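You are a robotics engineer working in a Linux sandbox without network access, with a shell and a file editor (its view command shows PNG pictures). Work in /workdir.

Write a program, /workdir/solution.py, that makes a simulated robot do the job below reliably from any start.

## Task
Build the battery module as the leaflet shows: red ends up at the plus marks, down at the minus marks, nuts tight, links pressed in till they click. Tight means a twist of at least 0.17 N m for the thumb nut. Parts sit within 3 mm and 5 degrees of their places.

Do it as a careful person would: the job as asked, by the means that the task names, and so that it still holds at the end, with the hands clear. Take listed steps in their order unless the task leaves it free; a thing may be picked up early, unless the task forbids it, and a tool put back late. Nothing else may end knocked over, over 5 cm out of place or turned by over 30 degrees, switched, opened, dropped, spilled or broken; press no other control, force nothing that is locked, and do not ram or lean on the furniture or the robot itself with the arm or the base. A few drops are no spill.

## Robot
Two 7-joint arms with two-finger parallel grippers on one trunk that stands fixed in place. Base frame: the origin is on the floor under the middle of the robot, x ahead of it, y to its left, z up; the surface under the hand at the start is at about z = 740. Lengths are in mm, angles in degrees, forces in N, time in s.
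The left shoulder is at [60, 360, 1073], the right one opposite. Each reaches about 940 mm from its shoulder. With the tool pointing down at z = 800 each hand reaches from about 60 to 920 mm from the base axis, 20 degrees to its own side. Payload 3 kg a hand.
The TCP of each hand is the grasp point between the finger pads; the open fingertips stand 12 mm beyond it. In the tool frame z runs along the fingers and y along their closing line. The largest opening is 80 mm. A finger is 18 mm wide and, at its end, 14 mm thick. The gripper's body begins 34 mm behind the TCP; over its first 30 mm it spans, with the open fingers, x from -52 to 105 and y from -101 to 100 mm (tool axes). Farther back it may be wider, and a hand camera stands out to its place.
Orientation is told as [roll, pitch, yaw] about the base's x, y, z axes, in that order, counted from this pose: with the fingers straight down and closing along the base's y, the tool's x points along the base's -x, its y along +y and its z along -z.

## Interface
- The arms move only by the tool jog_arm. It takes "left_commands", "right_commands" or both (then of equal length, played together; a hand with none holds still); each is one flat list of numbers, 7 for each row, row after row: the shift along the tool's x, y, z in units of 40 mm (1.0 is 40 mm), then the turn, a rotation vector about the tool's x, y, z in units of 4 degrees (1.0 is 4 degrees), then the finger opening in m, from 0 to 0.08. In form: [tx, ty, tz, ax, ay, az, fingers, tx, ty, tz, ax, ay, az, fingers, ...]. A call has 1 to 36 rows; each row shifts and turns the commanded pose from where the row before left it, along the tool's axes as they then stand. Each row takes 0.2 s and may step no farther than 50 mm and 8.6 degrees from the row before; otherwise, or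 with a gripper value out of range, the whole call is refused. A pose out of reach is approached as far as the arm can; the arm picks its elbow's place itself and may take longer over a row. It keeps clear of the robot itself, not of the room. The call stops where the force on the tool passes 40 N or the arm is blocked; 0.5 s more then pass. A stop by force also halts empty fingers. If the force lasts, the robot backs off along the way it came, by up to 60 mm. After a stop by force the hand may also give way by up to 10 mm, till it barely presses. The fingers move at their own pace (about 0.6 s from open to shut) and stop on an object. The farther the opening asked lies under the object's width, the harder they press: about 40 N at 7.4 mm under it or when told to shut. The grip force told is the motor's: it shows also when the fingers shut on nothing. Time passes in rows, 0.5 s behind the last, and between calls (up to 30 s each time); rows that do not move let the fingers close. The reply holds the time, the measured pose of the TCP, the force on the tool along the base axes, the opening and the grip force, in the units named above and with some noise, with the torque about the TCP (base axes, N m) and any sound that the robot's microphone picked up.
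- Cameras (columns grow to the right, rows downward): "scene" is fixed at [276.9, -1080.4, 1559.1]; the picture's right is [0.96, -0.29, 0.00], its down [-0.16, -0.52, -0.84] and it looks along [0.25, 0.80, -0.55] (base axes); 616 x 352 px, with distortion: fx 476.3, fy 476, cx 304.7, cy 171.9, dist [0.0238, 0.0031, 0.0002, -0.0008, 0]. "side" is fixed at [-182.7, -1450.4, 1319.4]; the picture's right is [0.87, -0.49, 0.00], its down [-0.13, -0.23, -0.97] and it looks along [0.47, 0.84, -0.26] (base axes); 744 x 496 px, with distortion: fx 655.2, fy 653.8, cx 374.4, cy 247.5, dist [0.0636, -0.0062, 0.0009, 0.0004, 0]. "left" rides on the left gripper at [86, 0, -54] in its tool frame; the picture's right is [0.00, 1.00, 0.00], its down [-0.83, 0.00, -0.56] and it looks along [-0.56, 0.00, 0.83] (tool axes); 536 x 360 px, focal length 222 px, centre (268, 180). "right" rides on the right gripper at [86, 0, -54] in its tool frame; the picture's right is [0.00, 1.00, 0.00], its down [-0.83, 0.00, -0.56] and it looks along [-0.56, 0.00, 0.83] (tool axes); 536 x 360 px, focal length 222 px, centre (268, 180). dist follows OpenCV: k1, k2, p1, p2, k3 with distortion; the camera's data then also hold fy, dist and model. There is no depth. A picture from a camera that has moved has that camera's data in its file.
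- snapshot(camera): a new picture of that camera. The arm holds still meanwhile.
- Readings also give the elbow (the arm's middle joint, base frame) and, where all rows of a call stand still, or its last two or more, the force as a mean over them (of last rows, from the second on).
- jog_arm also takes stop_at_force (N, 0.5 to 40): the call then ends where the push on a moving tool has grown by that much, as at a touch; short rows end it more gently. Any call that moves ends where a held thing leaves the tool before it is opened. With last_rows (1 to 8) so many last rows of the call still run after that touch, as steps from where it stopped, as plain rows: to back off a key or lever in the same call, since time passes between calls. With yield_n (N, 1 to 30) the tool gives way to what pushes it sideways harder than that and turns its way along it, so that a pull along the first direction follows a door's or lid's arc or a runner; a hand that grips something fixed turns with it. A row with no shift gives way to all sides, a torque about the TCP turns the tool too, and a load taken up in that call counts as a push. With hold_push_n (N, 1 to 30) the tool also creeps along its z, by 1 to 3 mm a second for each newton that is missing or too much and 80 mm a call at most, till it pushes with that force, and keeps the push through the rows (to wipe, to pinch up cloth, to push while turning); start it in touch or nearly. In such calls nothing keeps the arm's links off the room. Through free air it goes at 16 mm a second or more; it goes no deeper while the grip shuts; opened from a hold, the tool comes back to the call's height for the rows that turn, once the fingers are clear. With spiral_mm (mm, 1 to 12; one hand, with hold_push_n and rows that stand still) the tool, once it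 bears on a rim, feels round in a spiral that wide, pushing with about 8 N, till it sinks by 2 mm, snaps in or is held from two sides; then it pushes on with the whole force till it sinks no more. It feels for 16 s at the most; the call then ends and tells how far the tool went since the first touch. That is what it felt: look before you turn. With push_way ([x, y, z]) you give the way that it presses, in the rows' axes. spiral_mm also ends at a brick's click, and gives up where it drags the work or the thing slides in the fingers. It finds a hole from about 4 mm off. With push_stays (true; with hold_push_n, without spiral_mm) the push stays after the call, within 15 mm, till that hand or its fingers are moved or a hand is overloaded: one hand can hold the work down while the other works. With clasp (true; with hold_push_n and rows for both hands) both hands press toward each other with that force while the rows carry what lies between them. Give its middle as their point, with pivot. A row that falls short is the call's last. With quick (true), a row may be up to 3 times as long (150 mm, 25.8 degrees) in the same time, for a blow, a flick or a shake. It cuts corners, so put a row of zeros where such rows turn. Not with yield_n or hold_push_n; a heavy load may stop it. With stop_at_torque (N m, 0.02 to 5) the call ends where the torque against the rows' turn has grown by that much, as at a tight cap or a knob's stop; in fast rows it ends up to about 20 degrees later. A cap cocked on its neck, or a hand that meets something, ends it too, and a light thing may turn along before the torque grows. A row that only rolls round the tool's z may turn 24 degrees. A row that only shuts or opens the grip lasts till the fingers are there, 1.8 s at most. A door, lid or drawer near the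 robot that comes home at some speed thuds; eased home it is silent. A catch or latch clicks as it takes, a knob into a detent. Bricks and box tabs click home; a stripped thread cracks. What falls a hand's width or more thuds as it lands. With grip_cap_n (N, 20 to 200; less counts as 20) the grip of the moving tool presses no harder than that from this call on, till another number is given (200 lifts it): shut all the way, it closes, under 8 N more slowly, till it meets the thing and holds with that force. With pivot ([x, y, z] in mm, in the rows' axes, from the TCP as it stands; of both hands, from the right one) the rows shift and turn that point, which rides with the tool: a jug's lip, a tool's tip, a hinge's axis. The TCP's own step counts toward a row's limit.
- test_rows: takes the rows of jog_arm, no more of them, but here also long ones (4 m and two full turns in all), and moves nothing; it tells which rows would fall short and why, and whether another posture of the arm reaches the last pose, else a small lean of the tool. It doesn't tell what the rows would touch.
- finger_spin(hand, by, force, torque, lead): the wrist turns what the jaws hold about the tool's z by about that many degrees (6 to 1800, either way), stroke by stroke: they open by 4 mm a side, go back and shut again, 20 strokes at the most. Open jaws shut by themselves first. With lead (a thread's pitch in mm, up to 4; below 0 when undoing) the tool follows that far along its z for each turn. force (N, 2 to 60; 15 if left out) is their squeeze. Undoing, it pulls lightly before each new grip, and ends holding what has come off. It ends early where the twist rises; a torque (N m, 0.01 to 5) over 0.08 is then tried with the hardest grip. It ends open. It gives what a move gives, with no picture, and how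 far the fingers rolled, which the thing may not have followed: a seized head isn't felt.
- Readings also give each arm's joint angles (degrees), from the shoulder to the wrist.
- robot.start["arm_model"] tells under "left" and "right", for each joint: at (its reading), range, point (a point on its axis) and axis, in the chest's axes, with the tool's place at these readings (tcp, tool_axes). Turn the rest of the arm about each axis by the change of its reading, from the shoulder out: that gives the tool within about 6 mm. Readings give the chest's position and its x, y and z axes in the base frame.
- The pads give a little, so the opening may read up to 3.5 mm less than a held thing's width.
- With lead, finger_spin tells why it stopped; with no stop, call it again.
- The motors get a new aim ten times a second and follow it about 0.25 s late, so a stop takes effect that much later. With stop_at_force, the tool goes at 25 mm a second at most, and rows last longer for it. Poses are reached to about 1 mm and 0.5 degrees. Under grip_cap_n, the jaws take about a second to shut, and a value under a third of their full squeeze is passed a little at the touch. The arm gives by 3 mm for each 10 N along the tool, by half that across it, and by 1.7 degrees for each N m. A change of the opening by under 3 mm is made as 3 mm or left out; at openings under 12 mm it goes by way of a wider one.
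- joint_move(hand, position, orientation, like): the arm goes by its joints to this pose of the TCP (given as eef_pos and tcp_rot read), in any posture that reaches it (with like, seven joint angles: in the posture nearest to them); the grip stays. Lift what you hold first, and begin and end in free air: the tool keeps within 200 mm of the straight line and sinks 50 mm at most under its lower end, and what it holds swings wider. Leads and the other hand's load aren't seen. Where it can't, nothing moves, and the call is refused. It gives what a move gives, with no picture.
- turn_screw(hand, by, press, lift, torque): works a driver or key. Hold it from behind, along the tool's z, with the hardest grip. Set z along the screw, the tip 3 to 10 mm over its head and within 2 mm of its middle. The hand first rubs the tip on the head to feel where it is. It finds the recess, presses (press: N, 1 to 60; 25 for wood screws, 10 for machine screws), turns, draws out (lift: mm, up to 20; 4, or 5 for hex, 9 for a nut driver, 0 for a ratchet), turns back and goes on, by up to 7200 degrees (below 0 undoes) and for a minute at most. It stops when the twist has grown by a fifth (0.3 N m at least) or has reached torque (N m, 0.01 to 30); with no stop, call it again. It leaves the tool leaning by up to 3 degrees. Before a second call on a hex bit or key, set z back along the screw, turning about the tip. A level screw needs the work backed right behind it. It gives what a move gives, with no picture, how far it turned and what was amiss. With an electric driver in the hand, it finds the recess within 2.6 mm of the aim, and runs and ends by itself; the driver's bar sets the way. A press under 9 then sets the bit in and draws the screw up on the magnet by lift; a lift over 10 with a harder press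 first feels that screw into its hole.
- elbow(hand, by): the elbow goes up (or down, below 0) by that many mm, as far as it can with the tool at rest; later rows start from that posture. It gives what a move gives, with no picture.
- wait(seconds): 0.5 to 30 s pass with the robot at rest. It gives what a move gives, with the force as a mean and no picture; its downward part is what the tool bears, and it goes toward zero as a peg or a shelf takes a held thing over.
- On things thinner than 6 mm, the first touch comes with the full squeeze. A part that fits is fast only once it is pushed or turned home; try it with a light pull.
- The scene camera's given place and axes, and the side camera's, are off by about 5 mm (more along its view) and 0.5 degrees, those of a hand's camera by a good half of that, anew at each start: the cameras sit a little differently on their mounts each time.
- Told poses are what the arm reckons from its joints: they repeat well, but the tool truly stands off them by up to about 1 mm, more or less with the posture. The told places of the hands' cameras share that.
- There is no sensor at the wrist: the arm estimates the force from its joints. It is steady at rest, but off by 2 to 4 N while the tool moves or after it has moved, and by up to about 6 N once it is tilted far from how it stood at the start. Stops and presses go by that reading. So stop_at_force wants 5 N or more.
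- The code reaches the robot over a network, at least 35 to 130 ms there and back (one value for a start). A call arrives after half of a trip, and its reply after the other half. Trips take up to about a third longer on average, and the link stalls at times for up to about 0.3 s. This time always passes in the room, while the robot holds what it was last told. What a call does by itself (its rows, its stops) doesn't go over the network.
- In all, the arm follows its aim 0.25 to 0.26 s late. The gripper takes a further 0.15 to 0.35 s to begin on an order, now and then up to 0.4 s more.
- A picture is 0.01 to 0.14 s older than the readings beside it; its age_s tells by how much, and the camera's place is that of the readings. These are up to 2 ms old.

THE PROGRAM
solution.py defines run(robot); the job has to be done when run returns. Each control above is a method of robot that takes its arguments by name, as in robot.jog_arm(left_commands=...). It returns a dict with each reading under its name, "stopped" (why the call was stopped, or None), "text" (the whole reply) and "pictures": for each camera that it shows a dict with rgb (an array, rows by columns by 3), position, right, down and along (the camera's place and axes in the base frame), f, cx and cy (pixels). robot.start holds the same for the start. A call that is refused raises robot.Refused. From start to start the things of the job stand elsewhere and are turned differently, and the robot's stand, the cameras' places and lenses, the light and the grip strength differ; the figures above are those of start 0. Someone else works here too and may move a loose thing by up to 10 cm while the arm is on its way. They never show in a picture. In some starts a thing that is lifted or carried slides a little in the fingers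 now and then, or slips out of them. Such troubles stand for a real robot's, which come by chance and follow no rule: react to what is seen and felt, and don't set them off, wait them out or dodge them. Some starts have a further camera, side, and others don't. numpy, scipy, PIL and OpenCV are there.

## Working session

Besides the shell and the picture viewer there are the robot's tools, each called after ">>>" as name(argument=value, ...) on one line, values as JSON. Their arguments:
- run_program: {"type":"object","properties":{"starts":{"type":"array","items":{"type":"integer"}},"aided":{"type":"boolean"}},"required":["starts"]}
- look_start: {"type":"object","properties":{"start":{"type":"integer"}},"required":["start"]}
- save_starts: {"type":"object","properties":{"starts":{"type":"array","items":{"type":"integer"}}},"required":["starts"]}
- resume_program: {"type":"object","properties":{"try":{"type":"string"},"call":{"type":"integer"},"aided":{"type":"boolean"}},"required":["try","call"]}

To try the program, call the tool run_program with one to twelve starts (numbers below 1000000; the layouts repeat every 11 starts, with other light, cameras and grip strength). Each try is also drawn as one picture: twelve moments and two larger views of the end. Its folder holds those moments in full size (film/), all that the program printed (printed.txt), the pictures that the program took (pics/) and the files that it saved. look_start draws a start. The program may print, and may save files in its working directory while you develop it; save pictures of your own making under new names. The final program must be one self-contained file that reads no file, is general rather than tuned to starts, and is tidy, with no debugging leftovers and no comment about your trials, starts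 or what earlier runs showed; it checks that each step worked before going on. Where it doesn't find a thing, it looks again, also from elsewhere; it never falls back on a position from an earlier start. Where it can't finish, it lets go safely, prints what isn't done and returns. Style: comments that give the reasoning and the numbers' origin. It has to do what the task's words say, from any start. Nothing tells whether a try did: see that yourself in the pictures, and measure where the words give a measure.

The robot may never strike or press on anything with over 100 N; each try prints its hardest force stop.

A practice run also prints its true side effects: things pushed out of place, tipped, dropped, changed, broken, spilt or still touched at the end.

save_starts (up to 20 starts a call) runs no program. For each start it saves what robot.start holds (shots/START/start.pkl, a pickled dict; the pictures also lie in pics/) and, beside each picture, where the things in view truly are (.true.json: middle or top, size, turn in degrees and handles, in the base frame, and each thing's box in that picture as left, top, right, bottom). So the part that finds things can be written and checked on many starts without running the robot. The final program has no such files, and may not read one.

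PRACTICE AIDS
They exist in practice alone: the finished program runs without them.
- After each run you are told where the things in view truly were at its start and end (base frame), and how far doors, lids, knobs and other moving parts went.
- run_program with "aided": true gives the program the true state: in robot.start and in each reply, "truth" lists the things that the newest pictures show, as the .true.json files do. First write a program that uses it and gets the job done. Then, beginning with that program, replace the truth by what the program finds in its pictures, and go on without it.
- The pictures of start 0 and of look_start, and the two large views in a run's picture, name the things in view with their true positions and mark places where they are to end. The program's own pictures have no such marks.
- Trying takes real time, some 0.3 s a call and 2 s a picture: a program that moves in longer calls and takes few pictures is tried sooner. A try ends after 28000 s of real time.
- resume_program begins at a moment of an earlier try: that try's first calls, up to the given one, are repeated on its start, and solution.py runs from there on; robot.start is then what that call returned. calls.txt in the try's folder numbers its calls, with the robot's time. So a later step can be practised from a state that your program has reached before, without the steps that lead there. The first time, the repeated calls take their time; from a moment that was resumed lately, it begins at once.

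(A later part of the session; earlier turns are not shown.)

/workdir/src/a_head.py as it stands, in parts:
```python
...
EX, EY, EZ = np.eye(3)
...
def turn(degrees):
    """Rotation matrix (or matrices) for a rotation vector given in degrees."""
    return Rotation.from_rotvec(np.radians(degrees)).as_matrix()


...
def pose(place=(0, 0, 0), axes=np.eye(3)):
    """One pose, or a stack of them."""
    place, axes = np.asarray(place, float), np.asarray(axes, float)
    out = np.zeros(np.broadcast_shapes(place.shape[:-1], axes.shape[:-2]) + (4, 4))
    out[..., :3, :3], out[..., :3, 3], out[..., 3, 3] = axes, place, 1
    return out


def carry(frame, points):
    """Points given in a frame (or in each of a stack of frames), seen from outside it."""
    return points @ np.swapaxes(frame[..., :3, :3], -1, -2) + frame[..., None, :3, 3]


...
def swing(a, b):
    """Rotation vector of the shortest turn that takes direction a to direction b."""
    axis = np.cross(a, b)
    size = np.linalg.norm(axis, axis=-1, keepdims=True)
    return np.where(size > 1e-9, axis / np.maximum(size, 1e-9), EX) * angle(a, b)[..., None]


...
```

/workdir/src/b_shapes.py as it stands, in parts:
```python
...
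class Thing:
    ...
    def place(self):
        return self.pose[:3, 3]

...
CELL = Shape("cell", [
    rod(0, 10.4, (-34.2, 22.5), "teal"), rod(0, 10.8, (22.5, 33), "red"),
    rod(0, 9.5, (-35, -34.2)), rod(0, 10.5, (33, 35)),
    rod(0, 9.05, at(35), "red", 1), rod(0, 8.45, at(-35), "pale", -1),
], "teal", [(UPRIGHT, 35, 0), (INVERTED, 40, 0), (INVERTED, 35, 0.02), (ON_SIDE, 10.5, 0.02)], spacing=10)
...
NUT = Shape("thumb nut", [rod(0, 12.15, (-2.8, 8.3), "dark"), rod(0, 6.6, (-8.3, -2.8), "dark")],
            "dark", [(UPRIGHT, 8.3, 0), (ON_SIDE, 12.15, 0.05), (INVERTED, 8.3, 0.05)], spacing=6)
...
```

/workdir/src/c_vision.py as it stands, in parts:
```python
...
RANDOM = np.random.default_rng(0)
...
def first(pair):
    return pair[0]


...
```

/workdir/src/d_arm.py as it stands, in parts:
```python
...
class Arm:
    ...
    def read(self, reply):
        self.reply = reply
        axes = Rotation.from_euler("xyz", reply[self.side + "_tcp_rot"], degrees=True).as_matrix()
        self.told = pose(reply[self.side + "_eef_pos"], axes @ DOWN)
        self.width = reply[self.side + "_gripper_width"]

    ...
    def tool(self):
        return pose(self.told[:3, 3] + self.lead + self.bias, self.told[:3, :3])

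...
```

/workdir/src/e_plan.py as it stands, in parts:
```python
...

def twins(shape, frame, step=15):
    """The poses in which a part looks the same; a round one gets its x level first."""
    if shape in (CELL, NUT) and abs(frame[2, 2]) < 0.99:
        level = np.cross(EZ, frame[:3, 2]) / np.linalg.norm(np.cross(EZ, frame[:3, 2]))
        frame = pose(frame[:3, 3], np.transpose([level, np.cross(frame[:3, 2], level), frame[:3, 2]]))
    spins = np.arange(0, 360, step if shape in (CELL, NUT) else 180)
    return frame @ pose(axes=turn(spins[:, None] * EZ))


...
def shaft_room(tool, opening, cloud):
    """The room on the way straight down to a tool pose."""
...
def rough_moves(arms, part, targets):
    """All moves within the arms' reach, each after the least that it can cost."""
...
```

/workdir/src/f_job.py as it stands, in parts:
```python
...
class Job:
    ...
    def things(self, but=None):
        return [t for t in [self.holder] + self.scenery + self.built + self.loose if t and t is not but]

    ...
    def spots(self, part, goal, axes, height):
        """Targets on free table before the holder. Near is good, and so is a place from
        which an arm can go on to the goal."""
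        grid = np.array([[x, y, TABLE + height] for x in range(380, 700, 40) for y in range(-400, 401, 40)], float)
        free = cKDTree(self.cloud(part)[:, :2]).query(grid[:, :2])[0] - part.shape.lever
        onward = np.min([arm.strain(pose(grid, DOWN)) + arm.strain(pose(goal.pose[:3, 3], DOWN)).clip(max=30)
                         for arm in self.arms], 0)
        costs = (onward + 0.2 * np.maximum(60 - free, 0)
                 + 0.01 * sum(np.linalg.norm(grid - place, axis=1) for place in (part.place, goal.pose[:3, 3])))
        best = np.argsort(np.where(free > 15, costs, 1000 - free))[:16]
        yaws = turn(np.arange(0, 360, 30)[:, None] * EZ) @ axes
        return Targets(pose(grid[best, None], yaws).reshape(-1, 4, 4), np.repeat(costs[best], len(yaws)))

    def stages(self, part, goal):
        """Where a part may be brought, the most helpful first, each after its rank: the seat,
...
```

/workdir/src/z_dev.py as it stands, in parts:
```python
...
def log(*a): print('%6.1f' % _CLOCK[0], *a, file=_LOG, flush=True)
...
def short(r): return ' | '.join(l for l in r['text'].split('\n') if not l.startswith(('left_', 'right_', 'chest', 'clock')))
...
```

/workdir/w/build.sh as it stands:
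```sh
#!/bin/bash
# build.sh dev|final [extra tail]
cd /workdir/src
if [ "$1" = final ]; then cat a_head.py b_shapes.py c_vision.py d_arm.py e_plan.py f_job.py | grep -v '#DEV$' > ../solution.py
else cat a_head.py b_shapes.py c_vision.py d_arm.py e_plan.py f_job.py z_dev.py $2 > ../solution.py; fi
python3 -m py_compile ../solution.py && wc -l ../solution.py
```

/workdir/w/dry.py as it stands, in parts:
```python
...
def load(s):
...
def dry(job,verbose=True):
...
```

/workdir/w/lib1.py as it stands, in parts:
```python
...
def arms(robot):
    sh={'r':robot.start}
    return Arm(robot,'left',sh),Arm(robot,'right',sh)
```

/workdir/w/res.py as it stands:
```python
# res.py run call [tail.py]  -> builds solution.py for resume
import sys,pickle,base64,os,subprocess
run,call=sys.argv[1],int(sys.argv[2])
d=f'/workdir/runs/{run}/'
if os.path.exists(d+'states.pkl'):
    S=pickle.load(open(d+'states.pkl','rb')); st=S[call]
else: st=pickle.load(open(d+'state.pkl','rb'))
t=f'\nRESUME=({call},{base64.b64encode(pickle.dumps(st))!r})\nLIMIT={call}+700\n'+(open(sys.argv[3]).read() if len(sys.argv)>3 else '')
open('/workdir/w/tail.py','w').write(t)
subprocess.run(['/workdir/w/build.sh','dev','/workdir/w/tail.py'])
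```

```bash
cd /workdir; cut -c1-420 runs/013_start9/log.txt
```

```text
   0.0 0
   0.0 scene [] 0 ['stopped', 'text', 'taken', 'truth', 'pictures']
   0.0 right [] 0 ['stopped', 'text', 'taken', 'truth', 'pictures']
   0.0 free + yaw 125.5 68.3 mean 0.007 sd 0.099
   0.0      [-0.07  0.13 -0.12  0.08  0.   -0.06 -0.05 -0.09  0.18  0.27 -0.01  0.03  0.09 -0.09 -0.06 -0.04  0.02  0.06 -0.08 -0.06]
   0.0     w [37.8 37.8 37.8 37.8 37.8 37.8 37.8 37.8 37.8 37.8 37.8 37.8 37.8 37.8 37.8 37.8 37.8 37.8 37.8 37.8]
   0.0 free - yaw 71.3 128.4 mean -0.054 sd 0.095
   0.0      [-0.32 -0.06 -0.08 -0.16 -0.04 -0.14 -0.12  0.05  0.01  0.07  0.07 -0.09 -0.09 -0.07 -0.05  0.09  0.03 -0.02 -0.02 -0.14]
   0.0     w [37.8 37.8 37.8 37.8 37.8 37.8 37.8 37.8 37.8 37.8 37.8 37.8 37.8 37.8 37.8 37.8 37.8 37.8 37.8 37.8]
   0.0 grip + yaw 125.7 68.4 mean 0.062 sd 0.108
   0.0      [ 0.07  0.2   0.17  0.13  0.04  0.2   0.02 -0.01  0.02  0.2   0.18  0.2   0.08  0.    0.01 -0.04 -0.08  0.1  -0.2  -0.04]
   0.0     w [23.8 24.1 24.1 24.1 24.1 24.1 23.8 23.8 23.5 23.8 23.8 23.8 23.8 24.1 24.1 24.1 24.1 24.1 23.8 23.8]
   0.0 scene [] 0 ['stopped', 'text', 'taken', 'truth', 'pictures']
   0.0 grip - yaw 71.1 128.2 mean -0.068 sd 0.059
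   0.0      [-0.22 -0.14 -0.13 -0.1  -0.08  0.03 -0.11 -0.03 -0.08 -0.07 -0.08 -0.1  -0.09 -0.08  0.    0.    0.02 -0.01 -0.02 -0.06]
   0.0     w [23.8 23.8 23.8 23.8 23.8 23.8 23.8 23.8 23.8 23.8 23.8 23.8 23.8 23.8 23.8 23.8 23.8 23.8 23.8 23.8]
   0.0 scene [] 0 ['stopped', 'text', 'taken', 'truth', 'pictures']
   0.0 grip + yaw 125.6 68.8 mean -0.026 sd 0.142
   0.0      [-0.09 -0.02  0.04  0.01 -0.22 -0.01 -0.27 -0.2  -0.16 -0.28 -0.03  0.13 -0.06  0.01 -0.07  0.2   0.21  0.1   0.08  0.12]
   0.0     w [23.8 23.8 23.8 23.8 23.8 23.8 23.8 23.8 23.8 23.8 23.5 23.5 23.5 23.5 23.5 23.5 23.5 23.5 23.8 23.8]
   0.0 scene [] 0 ['stopped', 'text', 'taken', 'truth', 'pictures']
 584.5     TEXT finger_spin fingers rolled: 200.0 | strokes: 4
 603.4     TEXT finger_spin fingers rolled: 200.0 | strokes: 3
 623.8     TEXT finger_spin fingers rolled: 200.0 | strokes: 3
 653.3     TEXT finger_spin fingers rolled: 200.0 | strokes: 5
 671.3     TEXT finger_spin fingers rolled: 200.0 | strokes: 2
 684.5     TEXT finger_spin fingers rolled: 11.0 | strokes: 2 | stopped: the twist at the wrist rose to the torque asked for
 684.5 MARK call 324
 684.5 wall 470 cpu 2
```

```bash
cd /workdir; python3 - <<'EOF'
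import cv2,glob,numpy as np
fs=sorted(glob.glob('runs/013_start9/v*.jpg')); ims=[]
for f in fs:
    im=cv2.imread(f); h,w=im.shape[:2]
    c=im[h//2-330:h//2+10, w//2-210:w//2+210].astype(np.float32)
    c=np.clip((c/255)**0.55*255*1.1,0,255).astype(np.uint8); cv2.putText(c,f[-10:-4],(5,20),0,.7,(0,255,255),2); ims.append(c)
while len(ims)%3: ims.append(ims[0]*0)
cv2.imwrite('w/o.png',np.vstack([np.hstack(ims[i:i+3]) for i in range(0,len(ims),3)]))
EOF
```

```text
(no output)
```

View /workdir/w/o.png

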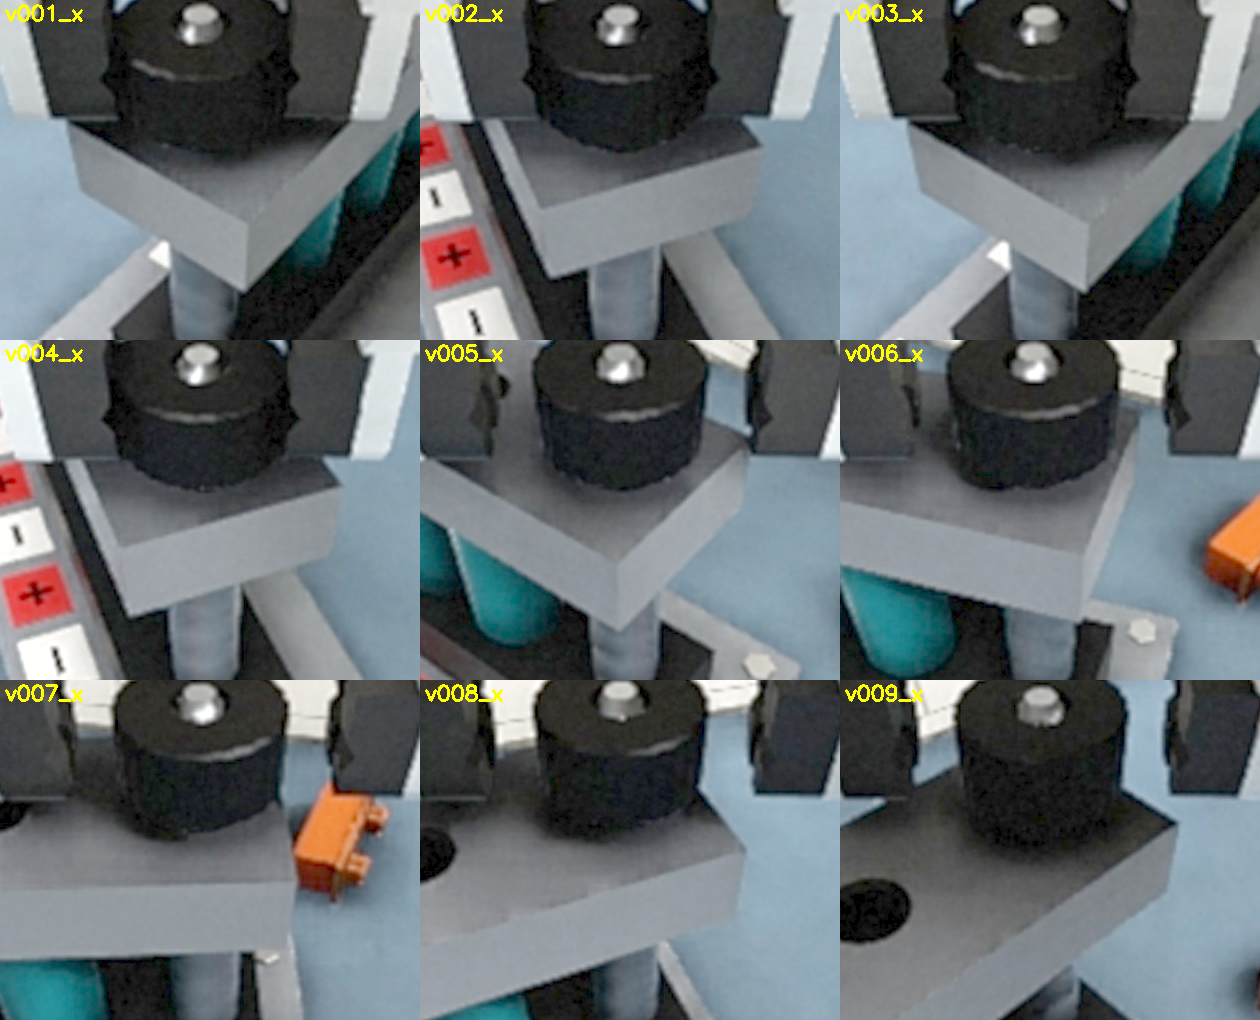

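```bash
cd /workdir; cat > w/x3.py <<'EOF'
def _row(arm, az=0, n=1, rest=0, tz=0, **k):
    rows=[0,0,tz/40/n,0,0,az/4/n,arm.opening/1000]*n+[0,0,0,0,0,0,arm.opening/1000]*rest
    r=arm.robot.jog_arm(**{arm.side+'_commands':rows},**k); arm.read(r); s=arm.side
    return r
def resumed(job):
    arm=job.arms[1]; robot=job.robot; arm.opening=32
    Y=lambda:arm.reply['right_tcp_rot'][2]; M=lambda:arm.reply['right_moment'][2]
    y0=Y()
    def back(): _row(arm,Y()-y0+RANDOM.uniform(-8,8),3)
    for grip,thrs in ((0,(0.06,0.1,0.15,0.22)),(1,(0.1,0.15,0.2,0.26,0.33,0.42,0.55))):
        for thr in thrs:
            out=[]
            for i in range(3):
                if grip: arm.opening=0; _row(arm,rest=2)
                a=Y(); m0=M(); r=_row(arm,42,14,stop_at_torque=thr); b=Y(); m1=M(); st=bool(r['stopped'])
                if 'heard' in r['text']: log(short(r))
                if grip: arm.opening=32; _row(arm,rest=2)
                out.append('%4.1f%s m %.2f %.2f %.2f'%(a-b,'*' if st else ' ',m0,m1,M())); back()
            log('grip',grip,thr,' | '.join(out))
    log(short(r))
    for f,t in ((60,0.2),(60,0.3),(60,0.4),(60,0.5)):
        r=robot.finger_spin(hand='right',by=120,force=f,torque=t); arm.read(r); log(f,t,arm.tool[:3,3])
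EOF
python3 w/res.py 012_start9 202 w/x3.py
```

```text
1558 ../solution.py
```

>>> resume_program(try="012_start9", call=202, aided=true)

```text
start 9: the program ran to its end; ended at 661 s after 112 calls; force stops 0; side effects: none; picture: runs/014_start9/film.png
truly, at the start (base frame, mm): lithium cell middle [753.0, -6.0, 775.0], turned -2.0 degrees; lithium cell middle [584.0, 77.0, 775.0], turned 101.0 degrees; lithium cell middle [590.0, 193.0, 780.0], turned -90.0 degrees; lithium cell middle [700.0, 277.0, 780.0], turned -90.0 degrees; lithium cell middle [414.0, 210.0, 775.0], turned -47.0 degrees; lithium cell middle [700.0, 193.0, 780.0], turned -90.0 degrees; top frame middle [486.0, -19.0, 747.0], turned 104.0 degrees; thumb nut middle [447.0, -174.0, 748.0], turned -41.0 degrees; thumb nut middle [757.0, -336.0, 748.0], turned -152.0 degrees; cell link middle [595.0, -256.0, 748.0], turned 54.0 degrees; cell link middle [632.0, -174.0, 748.0], turned -153.0 degrees; cell link middle [754.0, -146.0, 748.0], turned 156.0 degrees
truly, at the end (base frame, mm):
```

```bash
cd /workdir; cut -c1-420 runs/014_start9/log.txt
```

```text
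   0.0 grip 0 0.06 42.1  m 0.20 -0.17 -0.17 | 42.1  m 0.02 -0.20 -0.20 |  5.0* m -0.08 -0.16 -0.16
   0.0 grip 0 0.1 42.2  m 0.08 -0.08 -0.08 | 42.2  m 0.05 0.08 0.08 |  8.7* m -0.08 -0.25 -0.25
   0.0 grip 0 0.15 26.9* m 0.04 -0.02 -0.02 | 42.4  m 0.00 0.04 0.04 |  6.1* m 0.00 -0.01 -0.01
   0.0 grip 0 0.22 42.0  m 0.08 -0.05 -0.05 | 42.5  m -0.03 0.05 0.05 | 42.6  m -0.16 -0.07 -0.07
   0.0 grip 1 0.1  0.5* m 0.10 -0.03 0.05 |  0.6* m 0.01 -0.11 -0.03 |  0.5* m 0.01 -0.35 -0.21
   0.0 grip 1 0.15  0.2* m -0.01 -0.30 -0.21 |  0.5* m 0.13 -0.29 -0.14 |  0.8* m -0.10 0.02 0.03
   0.0 grip 1 0.2  3.9* m -0.04 -0.01 0.07 |  0.9* m -0.08 -0.13 -0.02 |  0.8* m 0.07 -0.18 -0.08
   0.0 grip 1 0.26  5.2* m -0.07 -0.24 -0.12 |  6.6* m 0.05 -0.16 -0.03 |  1.2* m 0.01 -0.08 0.00
   0.0 grip 1 0.33  1.3* m 0.08 -0.02 0.00 |  2.2* m -0.17 0.07 0.17 |  4.6* m -0.15 0.08 0.15
   0.0 grip 1 0.42 41.8  m -0.03 0.07 -0.08 |  5.3* m -0.22 -0.07 -0.07 |  3.3* m -0.33 -0.21 -0.06
   0.0 grip 1 0.55 35.5* m -0.24 0.05 0.12 | 41.3  m -0.09 0.32 0.13 | 41.5  m -0.08 0.06 -0.29
   0.0 right joints allow a turn about the tool's z of: [210.0, -170.0]
 621.7     TEXT finger_spin fingers rolled: 2.0 | strokes: 2 | stopped: the twist at the wrist rose to the torque asked for
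 621.7 60 0.2 [669.34 -96.2  847.67]
 634.4     TEXT finger_spin fingers rolled: 2.0 | strokes: 2 | stopped: the twist at the wrist rose to the torque asked for
 634.4 60 0.3 [669.24 -96.   847.57]
 643.3     TEXT finger_spin fingers rolled: 120.0 | strokes: 2
 643.3 60 0.4 [671.64 -97.2  847.37]
 661.1     TEXT finger_spin fingers rolled: 120.0 | strokes: 3
 661.1 60 0.5 [670.64 -96.9  847.67]
 661.1 MARK call 314
 661.1 wall 294 cpu 1
```

```bash
cd /workdir
cat > w/t.py <<'EOF'
import sys; sys.argv=sys.argv[:1]
exec(open('/workdir/w/dry.py').read().split("if __name__")[0])
def built(job,n=9):
    for g in job.goals[:n]:
        p=[t for t in job.loose if t.shape is g.shape][0]; job.loose.remove(p); p.pose=g.pose; job.built.append(p)
for s,xy in ((9,(754,-144)),(0,(821,-191)),(3,(671,-56))):
    job=load(s); built(job); goal=job.goals[9]
    part=min(job.loose,key=lambda t:np.linalg.norm(t.place[:2]-xy)); print(s,part.pose)
    cloud=job.cloud(part); around=np.vstack([cloud,part.cloud()])
    for rank,targets in job.stages(part,goal):
        ms=list(rough_moves(job.arms,part,targets)); 
        st={}
        for c,m in ms:
            sp=max(shaft_room(m.pick,m.width+g,around) for g in (16,10)); sp2=max(shaft_room(m.pick,m.width+g,cloud) for g in (16,10)); sp3=max(shaft_room(m.pick,m.width+g,part.cloud()) for g in (16,10))
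            st.setdefault(m.width,[]).append((sp,sp2,sp3))
        print(' rank',rank,len(ms),{w:(len(v),np.max(v,0)) for w,v in st.items()})
EOF
export OMP_NUM_THREADS=1 OPENBLAS_NUM_THREADS=1; python3 w/t.py; cat w/l1.txt | head -70
```

```text
9 [[  -0.9    0.     0.4  754.4]
 [   0.4    0.1    0.9 -144. ]
 [  -0.     1.    -0.1  747.6]
 [   0.     0.     0.     1. ]]
 rank 0 0 {}
 rank 1 110 {22: (110, array([-4., -4., -4.]))}
 rank 1 129 {22: (110, array([-4., -4., -4.])), 39.4: (19, array([-4. , -4. ,  4.7]))}
 rank 2 1 {39.4: (1, array([-4. , -4. ,  4.5]))}
0 [[  -1.     0.     0.   821.6]
 [   0.     0.1    1.  -191. ]
 [   0.     1.    -0.1  747.6]
 [   0.     0.     0.     1. ]]
 rank 0 0 {}
 rank 1 81 {39.4: (21, array([-4. , -4. ,  2.5])), 22: (60, array([-1.4, -1.4, -1.2]))}
 rank 1 74 {39.4: (14, array([-4. , -4. ,  3.9])), 22: (60, array([-1.4, -1.4, -1.2]))}
 rank 2 2 {39.4: (2, array([-4. , -4. ,  4.3]))}
3 [[ -1.    0.   -0.  670.9]
 [ -0.    0.1   1.  -56.4]
 [  0.    1.   -0.  747.8]
 [  0.    0.    0.    1. ]]
 rank 0 3 {39.4: (3, array([-4. , -4. ,  4.6]))}
 rank 1 211 {39.4: (31, array([-4. , -4. ,  4.8])), 22: (180, array([-0.9, -0.9, -0.9]))}
 rank 1 209 {22: (180, array([-0.9, -0.9, -0.9])), 39.4: (29, array([-4. , -4. ,  4.8]))}
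 rank 2 2 {39.4: (2, array([-4. , -4. ,  4.4]))}
== start 0
cell 1     r [790.  35. 804.] l18v y61 o16 -> SEAT [721. -35. 818.] l18v y60 z940/3 0.8+0.0s
cell 3     l [819. 129. 804.] l18v y0 o16 -> SEAT [721. -87. 818.] l18v y-45 z920/3 0.1+0.0s
cell 5     l [821. 248. 804.] l30v y-45 o16 -> SEAT [ 721. -139.  818.] l30v y-45 z920/3 0.1+0.1s
cell 2     l [750.  93. 809.] l6v y-44 o16 -> SEAT [721. -61. 818.] l6v y-90 z940/3 0.7+0.0s
cell 4     r [641.  93. 809.] l0 y1 o16 -> SEAT [ 721. -113.  818.] l1 y90 z920/3 0.1+0.0s
cell 6     l [750. 177. 809.] l24v y2 o16 -> SEAT [ 721. -165.  818.] l24v y-60 z940/3 1.1+0.0s
top frame  r [535. -29. 754.] l0 y40 o16 -> SEAT [ 721. -100.  830.] l1 y90 z880/3 0.1+0.0s
 thumb nut r [ 814. -242.  756.] l0 y150 o16 -> SEAT [ 721. -198.  847.] l1 y90 z887/2 0.2+0.0s
 thumb nut r [ 575. -384.  756.] l0 y90 o16 -> SEAT [721.  -2. 846.] l1 y90 z886/2 0.1+0.0s
   !! link 1-2 no room to take the link [ 821.6 -191.   747.6]
   !! link 3-4 no room to take the link [ 821.6 -191.   747.6]
   !! link 5-6 no room to take the link [ 821.6 -191.   747.6]
== start 1
cell 1     l [586.  53. 804.] l6^ y-7 o16 -> SEAT [671. 115. 818.] l6^ y-90 z920/3 0.3+0.0s
cell 3     l [444. 225. 804.] l0 y-88 o16 -> SEAT [671.  63. 818.] l0 y-150 z858/2 0.1+0.0s
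cell 5     l [560. 399. 804.] l0 y-149 o16 -> SEAT [671.  11. 818.] l0 y-135 z920/3 0.1+0.0s
cell 2     l [700. 242. 809.] l0 y-131 o16 -> SEAT [671.  89. 818.] l0 y-90 z940/3 0.1+0.0s
cell 4     l [590. 243. 809.] l0 y-87 o16 -> SEAT [671.  37. 818.] l0 y-90 z920/3 0.1+0.0s
cell 6     l [700. 327. 809.] l6v y-93 o16 -> SEAT [671. -15. 818.] l6v y-90 z940/3 0.2+0.0s
top frame  l [472. 162. 754.] l0 y-7 o16 -> SEAT [671.  50. 830.] l0 y-90 z880/3 0.1+0.0s
 thumb nut r [ 555. -236.  756.] l0 y-0 o16 -> SEAT [671. -48. 847.] l0 y90 z887/2 0.1+0.0s
 thumb nut r [ 486. -241.  756.] l0 y90 o16 -> SEAT [671. 148. 847.] l0 y90 z887/2 0.1+0.0s
link 1-2   r [ 665. -170.  764.] l18v y118 o16 -> SEAT [671. 102. 848.] l18v y90 z900/3 0.4+0.1s
link 3-4   r [539. -77. 757.] l33v y-20 o16 -> tab [530. -80. 765.] l60^ y180 z805/2 1.0+0.1s
link 3-4   r [540. -80. 762.] l3v y90 o16 -> SEAT [671.  50. 846.] l3v y90 z886/2 1.1+0.0s
link 5-6   r [492.  42. 757.] l34v y102 o10 -> tab [530.   0. 765.] l60^ y180 z805/2 1.6+0.0s
link 5-6   r [540.   0. 761.] l0 y90 o16 -> SEAT [671.  -2. 846.] l0 y90 z886/2 1.5+0.0s
== start 2
cell 1     l [647. 139. 804.] l5^ y-8 o16 -> SEAT [719. 115. 818.] l6^ y-90 z940/3 0.3+0.0s
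cell 3     l [695. 213. 804.] l0 y-84 o16 -> SEAT [719.  63. 818.] l0 y-150 z940/3 0.1+0.0s
cell 5     l [579. 183. 804.] l0 y-144 o16 -> SEAT [719.  11. 818.] l0 y-135 z900/3 0.1+0.0s
cell 2     l [749. 243. 809.] l1 y-129 o16 -> SEAT [719.  89. 818.] l0 y-90 z940/3 0.1+0.0s
cell 4     l [640. 243. 809.] l0 y-92 o16 -> SEAT [719.  37. 818.] l0 y-90 z920/3 0.1+0.0s
cell 6     l [750. 327. 809.] l6v y-87 o16 -> SEAT [719. -15. 818.] l6v y-90 z940/3 0.1+0.0s
top frame  l [476.  91. 754.] l0 y-168 o16 -> SEAT [719.  50. 830.] l0 y-90 z880/3 0.1+0.0s
 thumb nut r [ 720. -195.  756.] l0 y-0 o16 -> SEAT [719. -48. 847.] l0 y90 z887/2 0.2+0.0s
 thumb nut r [ 752. -302.  756.] l0 y90 o16 -> tab [540.   0. 756.] l0 y90 z840/3 0.2+0.0s
 thumb nut l [540.   0. 756.] l0 y-0 o16 -> SEAT [719. 148. 847.] l0 y-90 z887/2 0.1+0.0s
link 1-2   l [613.  14. 757.] l33v y-8 o16 -> tab [570.  40. 765.] l60^ y-180 z805/2 0.7+0.1s
link 1-2   l [580.  40. 761.] l0 y-90 o16 -> SEAT [719. 102. 846.] l0 y-90 z886/2 0.6+0.0s
   !! link 3-4 no room to take the link [ 730.  -127.3  747.6]
   !! link 5-6 no room to take the link [ 730.  -127.3  747.6]
== start 3
cell 1     l [669. 102. 804.] l12^ y-1 o16 -> SEAT [770.  65. 818.] l12^ y-120 z940/3 0.9+0.0s
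cell 3     l [780. 341. 804.] l15v y-109 o16 -> SEAT [770.  13. 818.] l15v y-45 z940/3 0.1+0.0s
cell 5     l [903. 383. 804.] l30v y-7 o16 -> SEAT [770. -39. 818.] l30v y-45 z920/3 0.1+0.1s
cell 2     l [801. 193. 809.] l7v y-48 o16 -> SEAT [770.  39. 818.] l6v y-90 z940/3 0.6+0.0s
cell 4     l [691. 193. 809.] l6v y-84 o16 -> SEAT [770. -13. 818.] l6v y-90 z920/3 1.9+0.0s
cell 6     l [801. 277. 809.] l15v y-94 o16 -> SEAT [770. -65. 818.] l15v y-75 z940/3 0.7+0.0s
top frame  l [558.  83. 756.] l12v y-103 o16 -> SEAT [770.  -0. 832.] l12v y-90 z940/3 0.1+0.0s
 thumb nut r [ 758. -267.  756.] l0 y-0 o16 -> SEAT [770. -98. 847.] l1 y90 z887/2 0.1+0.0s
 thumb nut l [ 576. -154.  756.] l0 y0 o16 -> SEAT [770.  98. 847.] l1 y-90 z887/2 0.1+0.0s
   !! link 1-2 no room to take the link [670.9 -56.4 747.8]
   !! link 3-4 no room to take the link [670.9 -56.4 747.8]
   !! link 5-6 no room to take the link [670.9 -56.4 747.8]
== start 4
cell 1     l [761.  28. 804.] l12^ y-171 o16 -> SEAT [669.  65. 818.] l12^ y-60 z940/3 0.6+0.0s
cell 3     l [761. 137. 804.] l0 y-33 o16 -> SEAT [669.  13. 818.] l0 y30 z920/3 0.1+0.0s
cell 5     l [523. 124. 804.] l0 y26 o16 -> SEAT [669. -39. 818.] l0 y-135 z920/3 0.1+0.0s
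cell 2     l [700. 193. 809.] l0 y-141 o16 -> SEAT [669.  39. 818.] l0 y-90 z940/3 0.1+0.0s
cell 4     l [590. 193. 809.] l0 y-89 o16 -> SEAT [669. -13. 818.] l0 y-90 z920/3 0.1+0.0s
cell 6     l [699. 277. 809.] l6v y-94 o16 -> SEAT [669. -65. 818.] l6v y-90 z940/3 0.2+0.0s
top frame  l [500. -53. 754.] l0 y-128 o16 -> SEAT [669.  -0. 830.] l0 y-90 z880/3 0.0+0.0s
 thumb nut r [ 766. -218.  756.] l0 y-0 o16 -> SEAT [669. -98. 846.] l0 y90 z886/2 0.2+0.0s
 thumb nut r [ 715. -323.  756.] l0 y90 o16 -> SEAT [669.  98. 847.] l0 y90 z887/2 0.1+0.0s
link 1-2   r [ 624. -209.  761.] l0 y70 o16 -> SEAT [669.  52. 846.] l0 y90 z900/3 0.2+0.0s
link 3-4   r [ 722. -162.  756.] l18v y188 o16 -> tab [ 655. -248.  756.] l18v y60 z820/3 0.6+0.0s
link 3-4   r [ 653. -252.  757.] l33v y60 o16 -> tab [ 665. -249.  765.] l60^ y-60 z805/2 0.4+0.0s
link 3-4   r [ 660. -240.  761.] l0 y30 o16 -> SEAT [669.  -0. 846.] l0 y90 z900/3 0.4+0.0s
```

```bash
cd /workdir; python3 - <<'EOF'
import re
s=open('src/e_plan.py').read()
s=s.replace('''def twins(shape, frame, step=15):
    """The poses in which a part looks the same; a round one gets its x level first."""
    if shape in (CELL, NUT) and abs(frame[2, 2]) < 0.99:
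        level = np.cross(EZ, frame[:3, 2]) / np.linalg.norm(np.cross(EZ, frame[:3, 2]))
        frame = pose(frame[:3, 3], np.transpose([level, np.cross(frame[:3, 2], level), frame[:3, 2]]))
    spins = np.arange(0, 360, step if shape in (CELL, NUT) else 180)
    return frame @ pose(axes=turn(spins[:, None] * EZ))
''','''def squared(axes):
    """The axes without a tilt of up to 5 degrees: the pads square a part as they shut."""
    up = axes[2]
    return axes @ turn(swing(up.round(), up)) if abs(up).max() > 0.996 else axes


def twins(shape, frame):
    """The poses in which a part looks the same; a round one gets its x level first."""
    axes = frame[:3, :3]
    if shape in (CELL, NUT) and abs(axes[2, 2]) < 0.99:
        level = np.cross(EZ, axes[:, 2]) / np.linalg.norm(np.cross(EZ, axes[:, 2]))
        axes = np.transpose([level, np.cross(axes[:, 2], level), axes[:, 2]])
    spins = np.arange(0, 360, 15 if shape in (CELL, NUT) else 180)
    return pose(frame[:3, 3], squared(axes) @ turn(spins[:, None] * EZ))
''')
open('src/e_plan.py','w').write(s)
s=open('src/f_job.py').read()
s=s.replace("yaws = turn(np.arange(0, 360, 30)[:, None] * EZ) @ axes","yaws = turn(np.arange(0, 360, 30)[:, None] * EZ) @ squared(axes)")
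open('src/f_job.py','w').write(s)
EOF
export OMP_NUM_THREADS=1 OPENBLAS_NUM_THREADS=1; (python3 w/dry.py 0 2 3 5 6 > w/l1.txt 2>&1 &) ; python3 w/dry.py 7 8 9 10 > w/l2.txt; sleep 10; cat w/l1.txt w/l2.txt | grep -vE '^cell.*SEAT|nut.*SEAT'
cat > w/map.py <<'EOF'
import sys; A=sys.argv[1:]; sys.argv=sys.argv[:1]
exec(open('/workdir/w/dry.py').read().split("if __name__")[0])
def topmap(things,name=''):
    im=np.full((700,1000,3),255,np.uint8)
    P=lambda p:np.c_[500-p[:,1],1050-p[:,0]].astype(np.int32)
    for v in range(-500,501,100): cv2.line(im,(500-v,0),(500-v,700),(230,230,230)); cv2.putText(im,str(v),(500-v,695),0,.4,(0,0,0))
    for v in range(400,1001,100): cv2.line(im,(0,1050-v),(1000,1050-v),(230,230,230)); cv2.putText(im,str(v),(0,1050-v),0,.4,(0,0,0))
    C={'cell':(150,150,0),'link':(0,120,255),'thumb nut':(0,0,0)}
    for t in things:
        for p in t.shape.solids: cv2.polylines(im,[cv2.convexHull(P(carry(t.pose,p.corners)))],True,C.get(t.shape.name,(120,120,120)),1,cv2.LINE_AA)
    cv2.putText(im,name,(40,30),0,1,(0,0,255),2)
    return im
ims=[topmap(load(int(s)).things(),s) for s in A]
while len(ims)%2: ims.append(ims[0]*0)
cv2.imwrite('/workdir/w/o.png',cv2.resize(np.vstack([np.hstack(ims[i:i+2]) for i in range(0,len(ims),2)]),None,fx=.75,fy=.75,interpolation=cv2.INTER_AREA))
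EOF
python3 w/map.py 5 6 7 8
```

```text
== start 0
top frame  r [535. -29. 754.] l0 y40 o16 -> SEAT [ 721. -100.  830.] l0 y90 z880/3 0.0+0.0s
link 1-2   r [ 809. -191.  755.] l6^ y179 o16 -> tab [ 593. -120.  755.] l6^ y0 z900/3 0.5+0.1s
link 1-2   r [ 580. -132.  757.] l33v y90 o16 -> tab [ 572. -115.  763.] l57^ y150 z803/2 0.6+0.0s
link 1-2   r [ 580. -120.  761.] l0 y60 o16 -> SEAT [721. -48. 846.] l0 y90 z886/2 0.5+0.0s
link 3-4   r [ 719. -287.  757.] l30v y72 o10 -> tab [ 575. -192.  765.] l60^ y120 z820/3 0.4+0.0s
link 3-4   r [ 580. -200.  761.] l0 y30 o16 -> SEAT [ 721. -100.  846.] l0 y90 z886/2 0.4+0.0s
link 5-6   r [ 640. -287.  754.] l0 y19 o16 -> tab [ 667. -331.  754.] l0 y120 z800/3 0.3+0.0s
link 5-6   r [ 650. -326.  757.] l33v y30 o16 -> tab [ 652. -315.  763.] l57^ y150 z803/2 0.3+0.0s
link 5-6   r [ 660. -320.  761.] l0 y60 o16 -> SEAT [ 721. -152.  846.] l0 y90 z900/3 0.3+0.0s
== start 2
top frame  l [476.  91. 754.] l0 y-168 o16 -> SEAT [719.  50. 830.] l0 y-90 z880/3 0.0+0.0s
 thumb nut r [ 752. -302.  756.] l0 y90 o16 -> tab [540.   0. 756.] l0 y90 z840/3 0.2+0.0s
link 1-2   l [615.  14. 757.] l33v y-8 o16 -> tab [570.  40. 763.] l57^ y-180 z803/2 0.6+0.1s
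link 1-2   l [580.  40. 761.] l0 y-90 o16 -> SEAT [719. 102. 846.] l0 y-90 z886/2 0.5+0.0s
link 3-4   r [ 734. -140.  754.] l0 y108 o16 -> tab [569.   7. 754.] l0 y-30 z880/3 0.4+0.0s
link 3-4   r [574. -10. 757.] l33v y60 o16 -> tab [570.   0. 763.] l57^ y180 z803/2 1.0+0.1s
link 3-4   l [580.   0. 761.] l0 y-90 o16 -> SEAT [719.  50. 846.] l0 y-90 z886/2 1.0+0.0s
link 5-6   r [ 658. -109.  754.] l0 y46 o16 -> tab [ 671. -153.  754.] l0 y30 z800/3 0.2+0.0s
link 5-6   r [ 666. -170.  757.] l33v y120 o16 -> tab [ 652. -155.  763.] l57^ y150 z820/3 0.2+0.0s
link 5-6   r [ 660. -160.  761.] l0 y60 o16 -> SEAT [719.  -2. 846.] l0 y90 z900/3 0.2+0.0s
== start 3
top frame  l [558.  83. 756.] l12v y-103 o16 -> SEAT [770.  -0. 832.] l12v y-90 z940/3 0.0+0.0s
link 1-2   r [658. -57. 754.] l0 y1 o16 -> tab [607.  -0. 754.] l0 y0 z800/3 0.2+0.0s
link 1-2   l [620.  12. 757.] l33v y-90 o16 -> tab [610.   0. 763.] l57^ y-180 z803/2 0.6+0.0s
link 1-2   l [620.   0. 764.] l21v y-90 o16 -> SEAT [770.  52. 848.] l21v y-90 z888/2 0.4+0.0s
link 3-4   r [ 743. -166.  757.] l30v y26 o16 -> tab [607. -40. 757.] l30v y0 z880/3 0.3+0.1s
link 3-4   l [620. -28. 757.] l33v y-90 o16 -> tab [610.   0. 763.] l57^ y-180 z803/2 0.6+0.0s
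link 3-4   l [620.   0. 763.] l9v y-90 o16 -> SEAT [770.  -0. 847.] l9v y-90 z887/2 0.6+0.0s
link 5-6   r [ 664. -142.  754.] l0 y38 o16 -> tab [ 607. -120.  754.] l0 y0 z800/3 0.1+0.0s
link 5-6   r [ 620. -132.  757.] l33v y90 o16 -> tab [ 612. -115.  763.] l57^ y150 z803/2 0.4+0.0s
link 5-6   r [ 620. -120.  764.] l21v y60 o16 -> SEAT [770. -52. 848.] l21v y90 z900/3 0.4+0.0s
== start 5
top frame  l [607.  11. 755.] l6v y-47 o16 -> SEAT [770.  49. 831.] l6v y-90 z920/3 0.0+0.0s
 thumb nut r [ 855. -208.  757.] l27v y15 o16 -> tab [ 660. -200.  757.] l27v y90 z800/3 0.2+0.0s
 thumb nut r [ 731. -284.  756.] l0 y90 o16 -> tab [620.   0. 756.] l0 y90 z840/3 0.2+0.0s
   !! link 1-2 no room to take the link [860.3  -1.9 747.5]
   !! link 3-4 no room to take the link [860.3  -1.9 747.5]
   !! link 5-6 no room to take the link [860.3  -1.9 747.5]
== start 6
   !! top frame no room to take the top frame [ 756.2 -191.9  747.2]
link 1-2   r [ 599. -260.  757.] l33v y28 o16 -> tab [ 545. -288.  763.] l57^ y-60 z803/2 0.1+0.0s
link 1-2   r [ 540. -280.  761.] l0 y30 o16 -> SEAT [670. -48. 846.] l0 y90 z886/2 0.1+0.0s
link 3-4   r [ 680. -324.  755.] l9^ y-14 o16 -> tab [ 660. -307.  755.] l9^ y90 z840/3 0.3+0.0s
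link 3-4   r [ 648. -320.  757.] l33v y-0 o16 -> tab [ 665. -328.  763.] l57^ y-60 z820/3 0.1+0.0s
link 3-4   r [ 660. -320.  761.] l0 y30 o16 -> SEAT [ 670. -100.  846.] l0 y90 z900/3 0.1+0.0s
link 5-6   r [ 473. -183.  758.] l54^ y70 o16 -> tab [ 505. -209.  764.] l36v y120 z804/2 0.1+0.0s
link 5-6   r [ 500. -200.  761.] l0 y30 o16 -> SEAT [ 670. -152.  846.] l0 y90 z886/2 0.1+0.0s
== start 7
top frame  r [463. -92. 754.] l0 y97 o16 -> SEAT [670. -99. 830.] l0 y90 z880/3 0.0+0.0s
   !! link 1-2 no room to take the link [ 758.8 -117.9  747.8]
   !! link 3-4 no room to take the link [ 758.8 -117.9  747.8]
   !! link 5-6 no room to take the link [ 758.8 -117.9  747.8]
== start 8
cell 5     l [944. 280. 804.] l45v y-24 o16 -> tab [471.   0. 757.] l45^ y-180 z900/3 0.5+0.1s
cell 5     l [471.   0. 757.] l45^ y-180 o16 -> tab [500.   7. 804.] l45v y-90 z844/2 0.3+0.0s
top frame  l [599.  80. 756.] l12v y-70 o16 -> SEAT [770.   1. 832.] l12v y-90 z940/3 0.0+0.0s
 thumb nut r [ 634. -325.  756.] l0 y90 o16 -> tab [620.   0. 756.] l0 y90 z800/3 0.2+0.0s
link 1-2   r [ 647. -105.  757.] l24v y76 o16 -> tab [593.  -0. 757.] l24v y180 z840/3 2.2+0.0s
link 1-2   l [580.  12. 757.] l33v y-90 o16 -> tab [570.   0. 763.] l57^ y-180 z803/2 0.3+0.0s
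link 1-2   l [580.   0. 764.] l21v y-90 o16 -> SEAT [770.  53. 848.] l21v y-90 z888/2 0.2+0.0s
   !! link 3-4 no room to take the link [ 870.  -163.5  747.6]
link 5-6   r [ 694. -184.  757.] l33v y-10 o16 -> tab [ 652. -195.  763.] l57^ y150 z803/2 0.3+0.0s
link 5-6   r [ 660. -200.  764.] l21v y60 o16 -> SEAT [770. -51. 849.] l21v y90 z900/3 0.2+0.0s
== start 9
top frame  l [486. -19. 754.] l0 y-76 o16 -> SEAT [669.   1. 831.] l0 y-90 z880/3 0.0+0.0s
link 1-2   r [ 742. -139.  755.] l3^ y156 o16 -> tab [527.  -0. 754.] l3^ y180 z880/3 0.6+0.0s
link 1-2   l [540.  12. 757.] l33v y-90 o16 -> tab [530.   0. 763.] l57^ y-180 z840/3 1.4+0.0s
link 1-2   l [540.   0. 761.] l0 y-90 o16 -> SEAT [669.  53. 846.] l0 y-90 z886/2 1.3+0.0s
link 3-4   r [ 621. -179.  755.] l6v y27 o16 -> tab [ 529. -127.  755.] l6v y30 z800/3 0.2+0.0s
link 3-4   l [ 534. -110.  757.] l33v y-60 o16 -> tab [530.   0. 763.] l57^ y-180 z803/2 1.5+0.0s
link 3-4   l [540.   0. 761.] l0 y-90 o16 -> SEAT [669.   1. 846.] l0 y-90 z886/2 1.4+0.0s
link 5-6   r [ 606. -263.  757.] l33v y145 o16 -> tab [ 612. -235.  763.] l57^ y150 z803/2 0.3+0.0s
link 5-6   r [ 620. -240.  761.] l0 y60 o16 -> SEAT [669. -51. 846.] l0 y90 z886/2 0.3+0.0s
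== start 10
top frame  l [509.  87. 754.] l3v y-42 o16 -> SEAT [770.  50. 831.] l3v y-90 z900/3 0.0+0.0s
 thumb nut r [ 626. -251.  756.] l0 y90 o16 -> tab [620.   0. 756.] l0 y90 z800/3 0.2+0.0s
link 1-2   r [ 704. -113.  757.] l33v y69 o16 -> tab [610.  40. 763.] l57^ y180 z820/3 0.5+0.0s
link 1-2   l [620.  40. 762.] l3v y-90 o16 -> SEAT [770. 102. 847.] l3v y-90 z887/2 0.4+0.0s
link 3-4   r [ 666. -159.  754.] l0 y-22 o16 -> tab [607.  -0. 754.] l0 y0 z800/3 0.2+0.0s
link 3-4   l [620.  12. 757.] l33v y-90 o16 -> tab [610.  40. 763.] l57^ y-180 z803/2 0.6+0.0s
link 3-4   l [620.  40. 763.] l9v y-90 o16 -> SEAT [770.  50. 847.] l9v y-90 z887/2 0.4+0.0s
link 5-6   r [537. -87. 757.] l33v y80 o16 -> tab [570. -80. 763.] l57^ y180 z803/2 0.4+0.0s
link 5-6   r [580. -80. 764.] l21v y90 o16 -> SEAT [770.  -2. 848.] l21v y90 z900/3 0.3+0.0s
```

View /workdir/w/o.png

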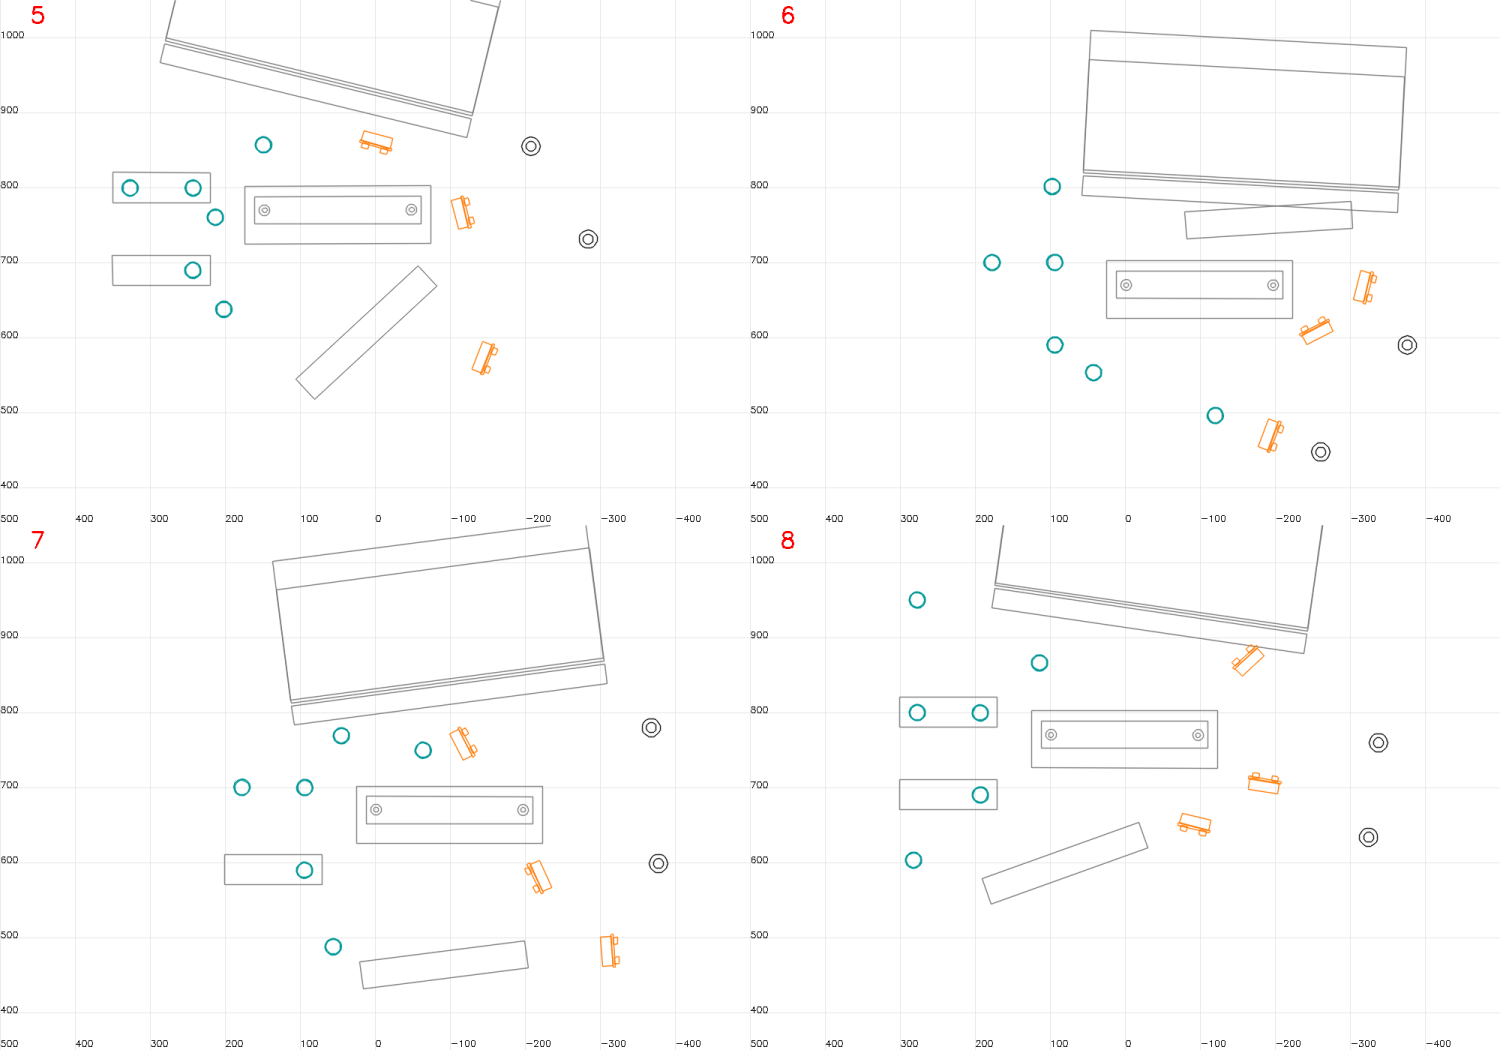

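```bash
cd /workdir; ls runs/009_start6 | head -60 | tr '\n' ' '; ls runs/009_start6/pics | tr '\n' ' '; ls shots/6 shots/6/pics; cat runs/009_start6/pics/003*.json | head -30
```

```text
calls.txt film film.png log.txt pics printed.txt rec.pkl solution.py 000_left.json 000_left.png 000_right.json 000_right.png 000_scene.json 000_scene.png 000_side.json 000_side.png 005_left.json 005_left.png 007_left.json 007_left.png 009_left.json 009_left.png 012_left.json 012_left.png 015_left.json 015_left.png 019_left.json 019_left.png 022_left.json 022_left.png 026_right.json 026_right.png 028_right.json 028_right.png 031_right.json 031_right.png 033_right.json 033_right.png 036_right.json 036_right.png 040_right.json 040_right.png 043_right.json 043_right.png shots/6:
pics
start.pkl

shots/6/pics:
000_left.json
000_left.png
000_left.true.json
000_right.json
000_right.png
000_right.true.json
000_scene.json
000_scene.png
000_scene.true.json
000_side.json
000_side.png
000_side.true.jsoncat: 'runs/009_start6/pics/003*.json': No such file or directory
```

>>> look_start(start=6)

```text
clock: 0.0
left_eef_pos: [579.2, 193.1, 1084.0]
left_tcp_rot: [0.0, 0.0, 0.0]
left_ft_force: [0.0, 0.0, 0.0]
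left_moment: [0.0, 0.0, 0.0]
left_gripper_width: 79.9
left_finger_force: 0.0
left_joint angles: [12.7, -0.9, 5.1, 117.7, 0.1, 63.2, 17.8]
left_elbow: [134.0, 336.0, 1390.0]
right_eef_pos: [524.1, -248.4, 1110.5]
right_tcp_rot: [0.0, -0.1, 0.0]
right_ft_force: [0.0, 0.0, 0.0]
right_moment: [0.0, 0.0, 0.0]
right_gripper_width: 79.9
right_finger_force: 0.0
right_joint angles: [5.7, -13.8, 7.3, 127.9, 1.9, 65.8, 12.0]
right_elbow: [62.9, -349.2, 1399.0]
chest position: [-0.2, 0.1, 1073.1]
chest axes: [[1.0, 0.0, 0.0], [0.0, 1.0, 0.0], [0.0, 0.0, 1.0]]
pictures: runs/015_start6/pics/000_scene.png, runs/015_start6/pics/000_right.png, runs/015_start6/pics/000_left.png, runs/015_start6/pics/000_side.png
```

```bash
cd /workdir; python3 - <<'EOF'
import cv2,numpy as np
d='runs/009_start6/pics/'
ims=[cv2.resize(cv2.rotate(cv2.imread(d+f),cv2.ROTATE_180),(804,540),interpolation=cv2.INTER_CUBIC) for f in ('028_right.png','031_right.png','040_right.png')]
s=cv2.imread('runs/015_start6/pics/000_scene.png'); ims.append(cv2.resize(s[80:300,220:548],(804,540),interpolation=cv2.INTER_CUBIC))
cv2.imwrite('w/o.png',np.vstack([np.hstack(ims[:2]),np.hstack(ims[2:])]))
EOF
```

```text
(no output)
```

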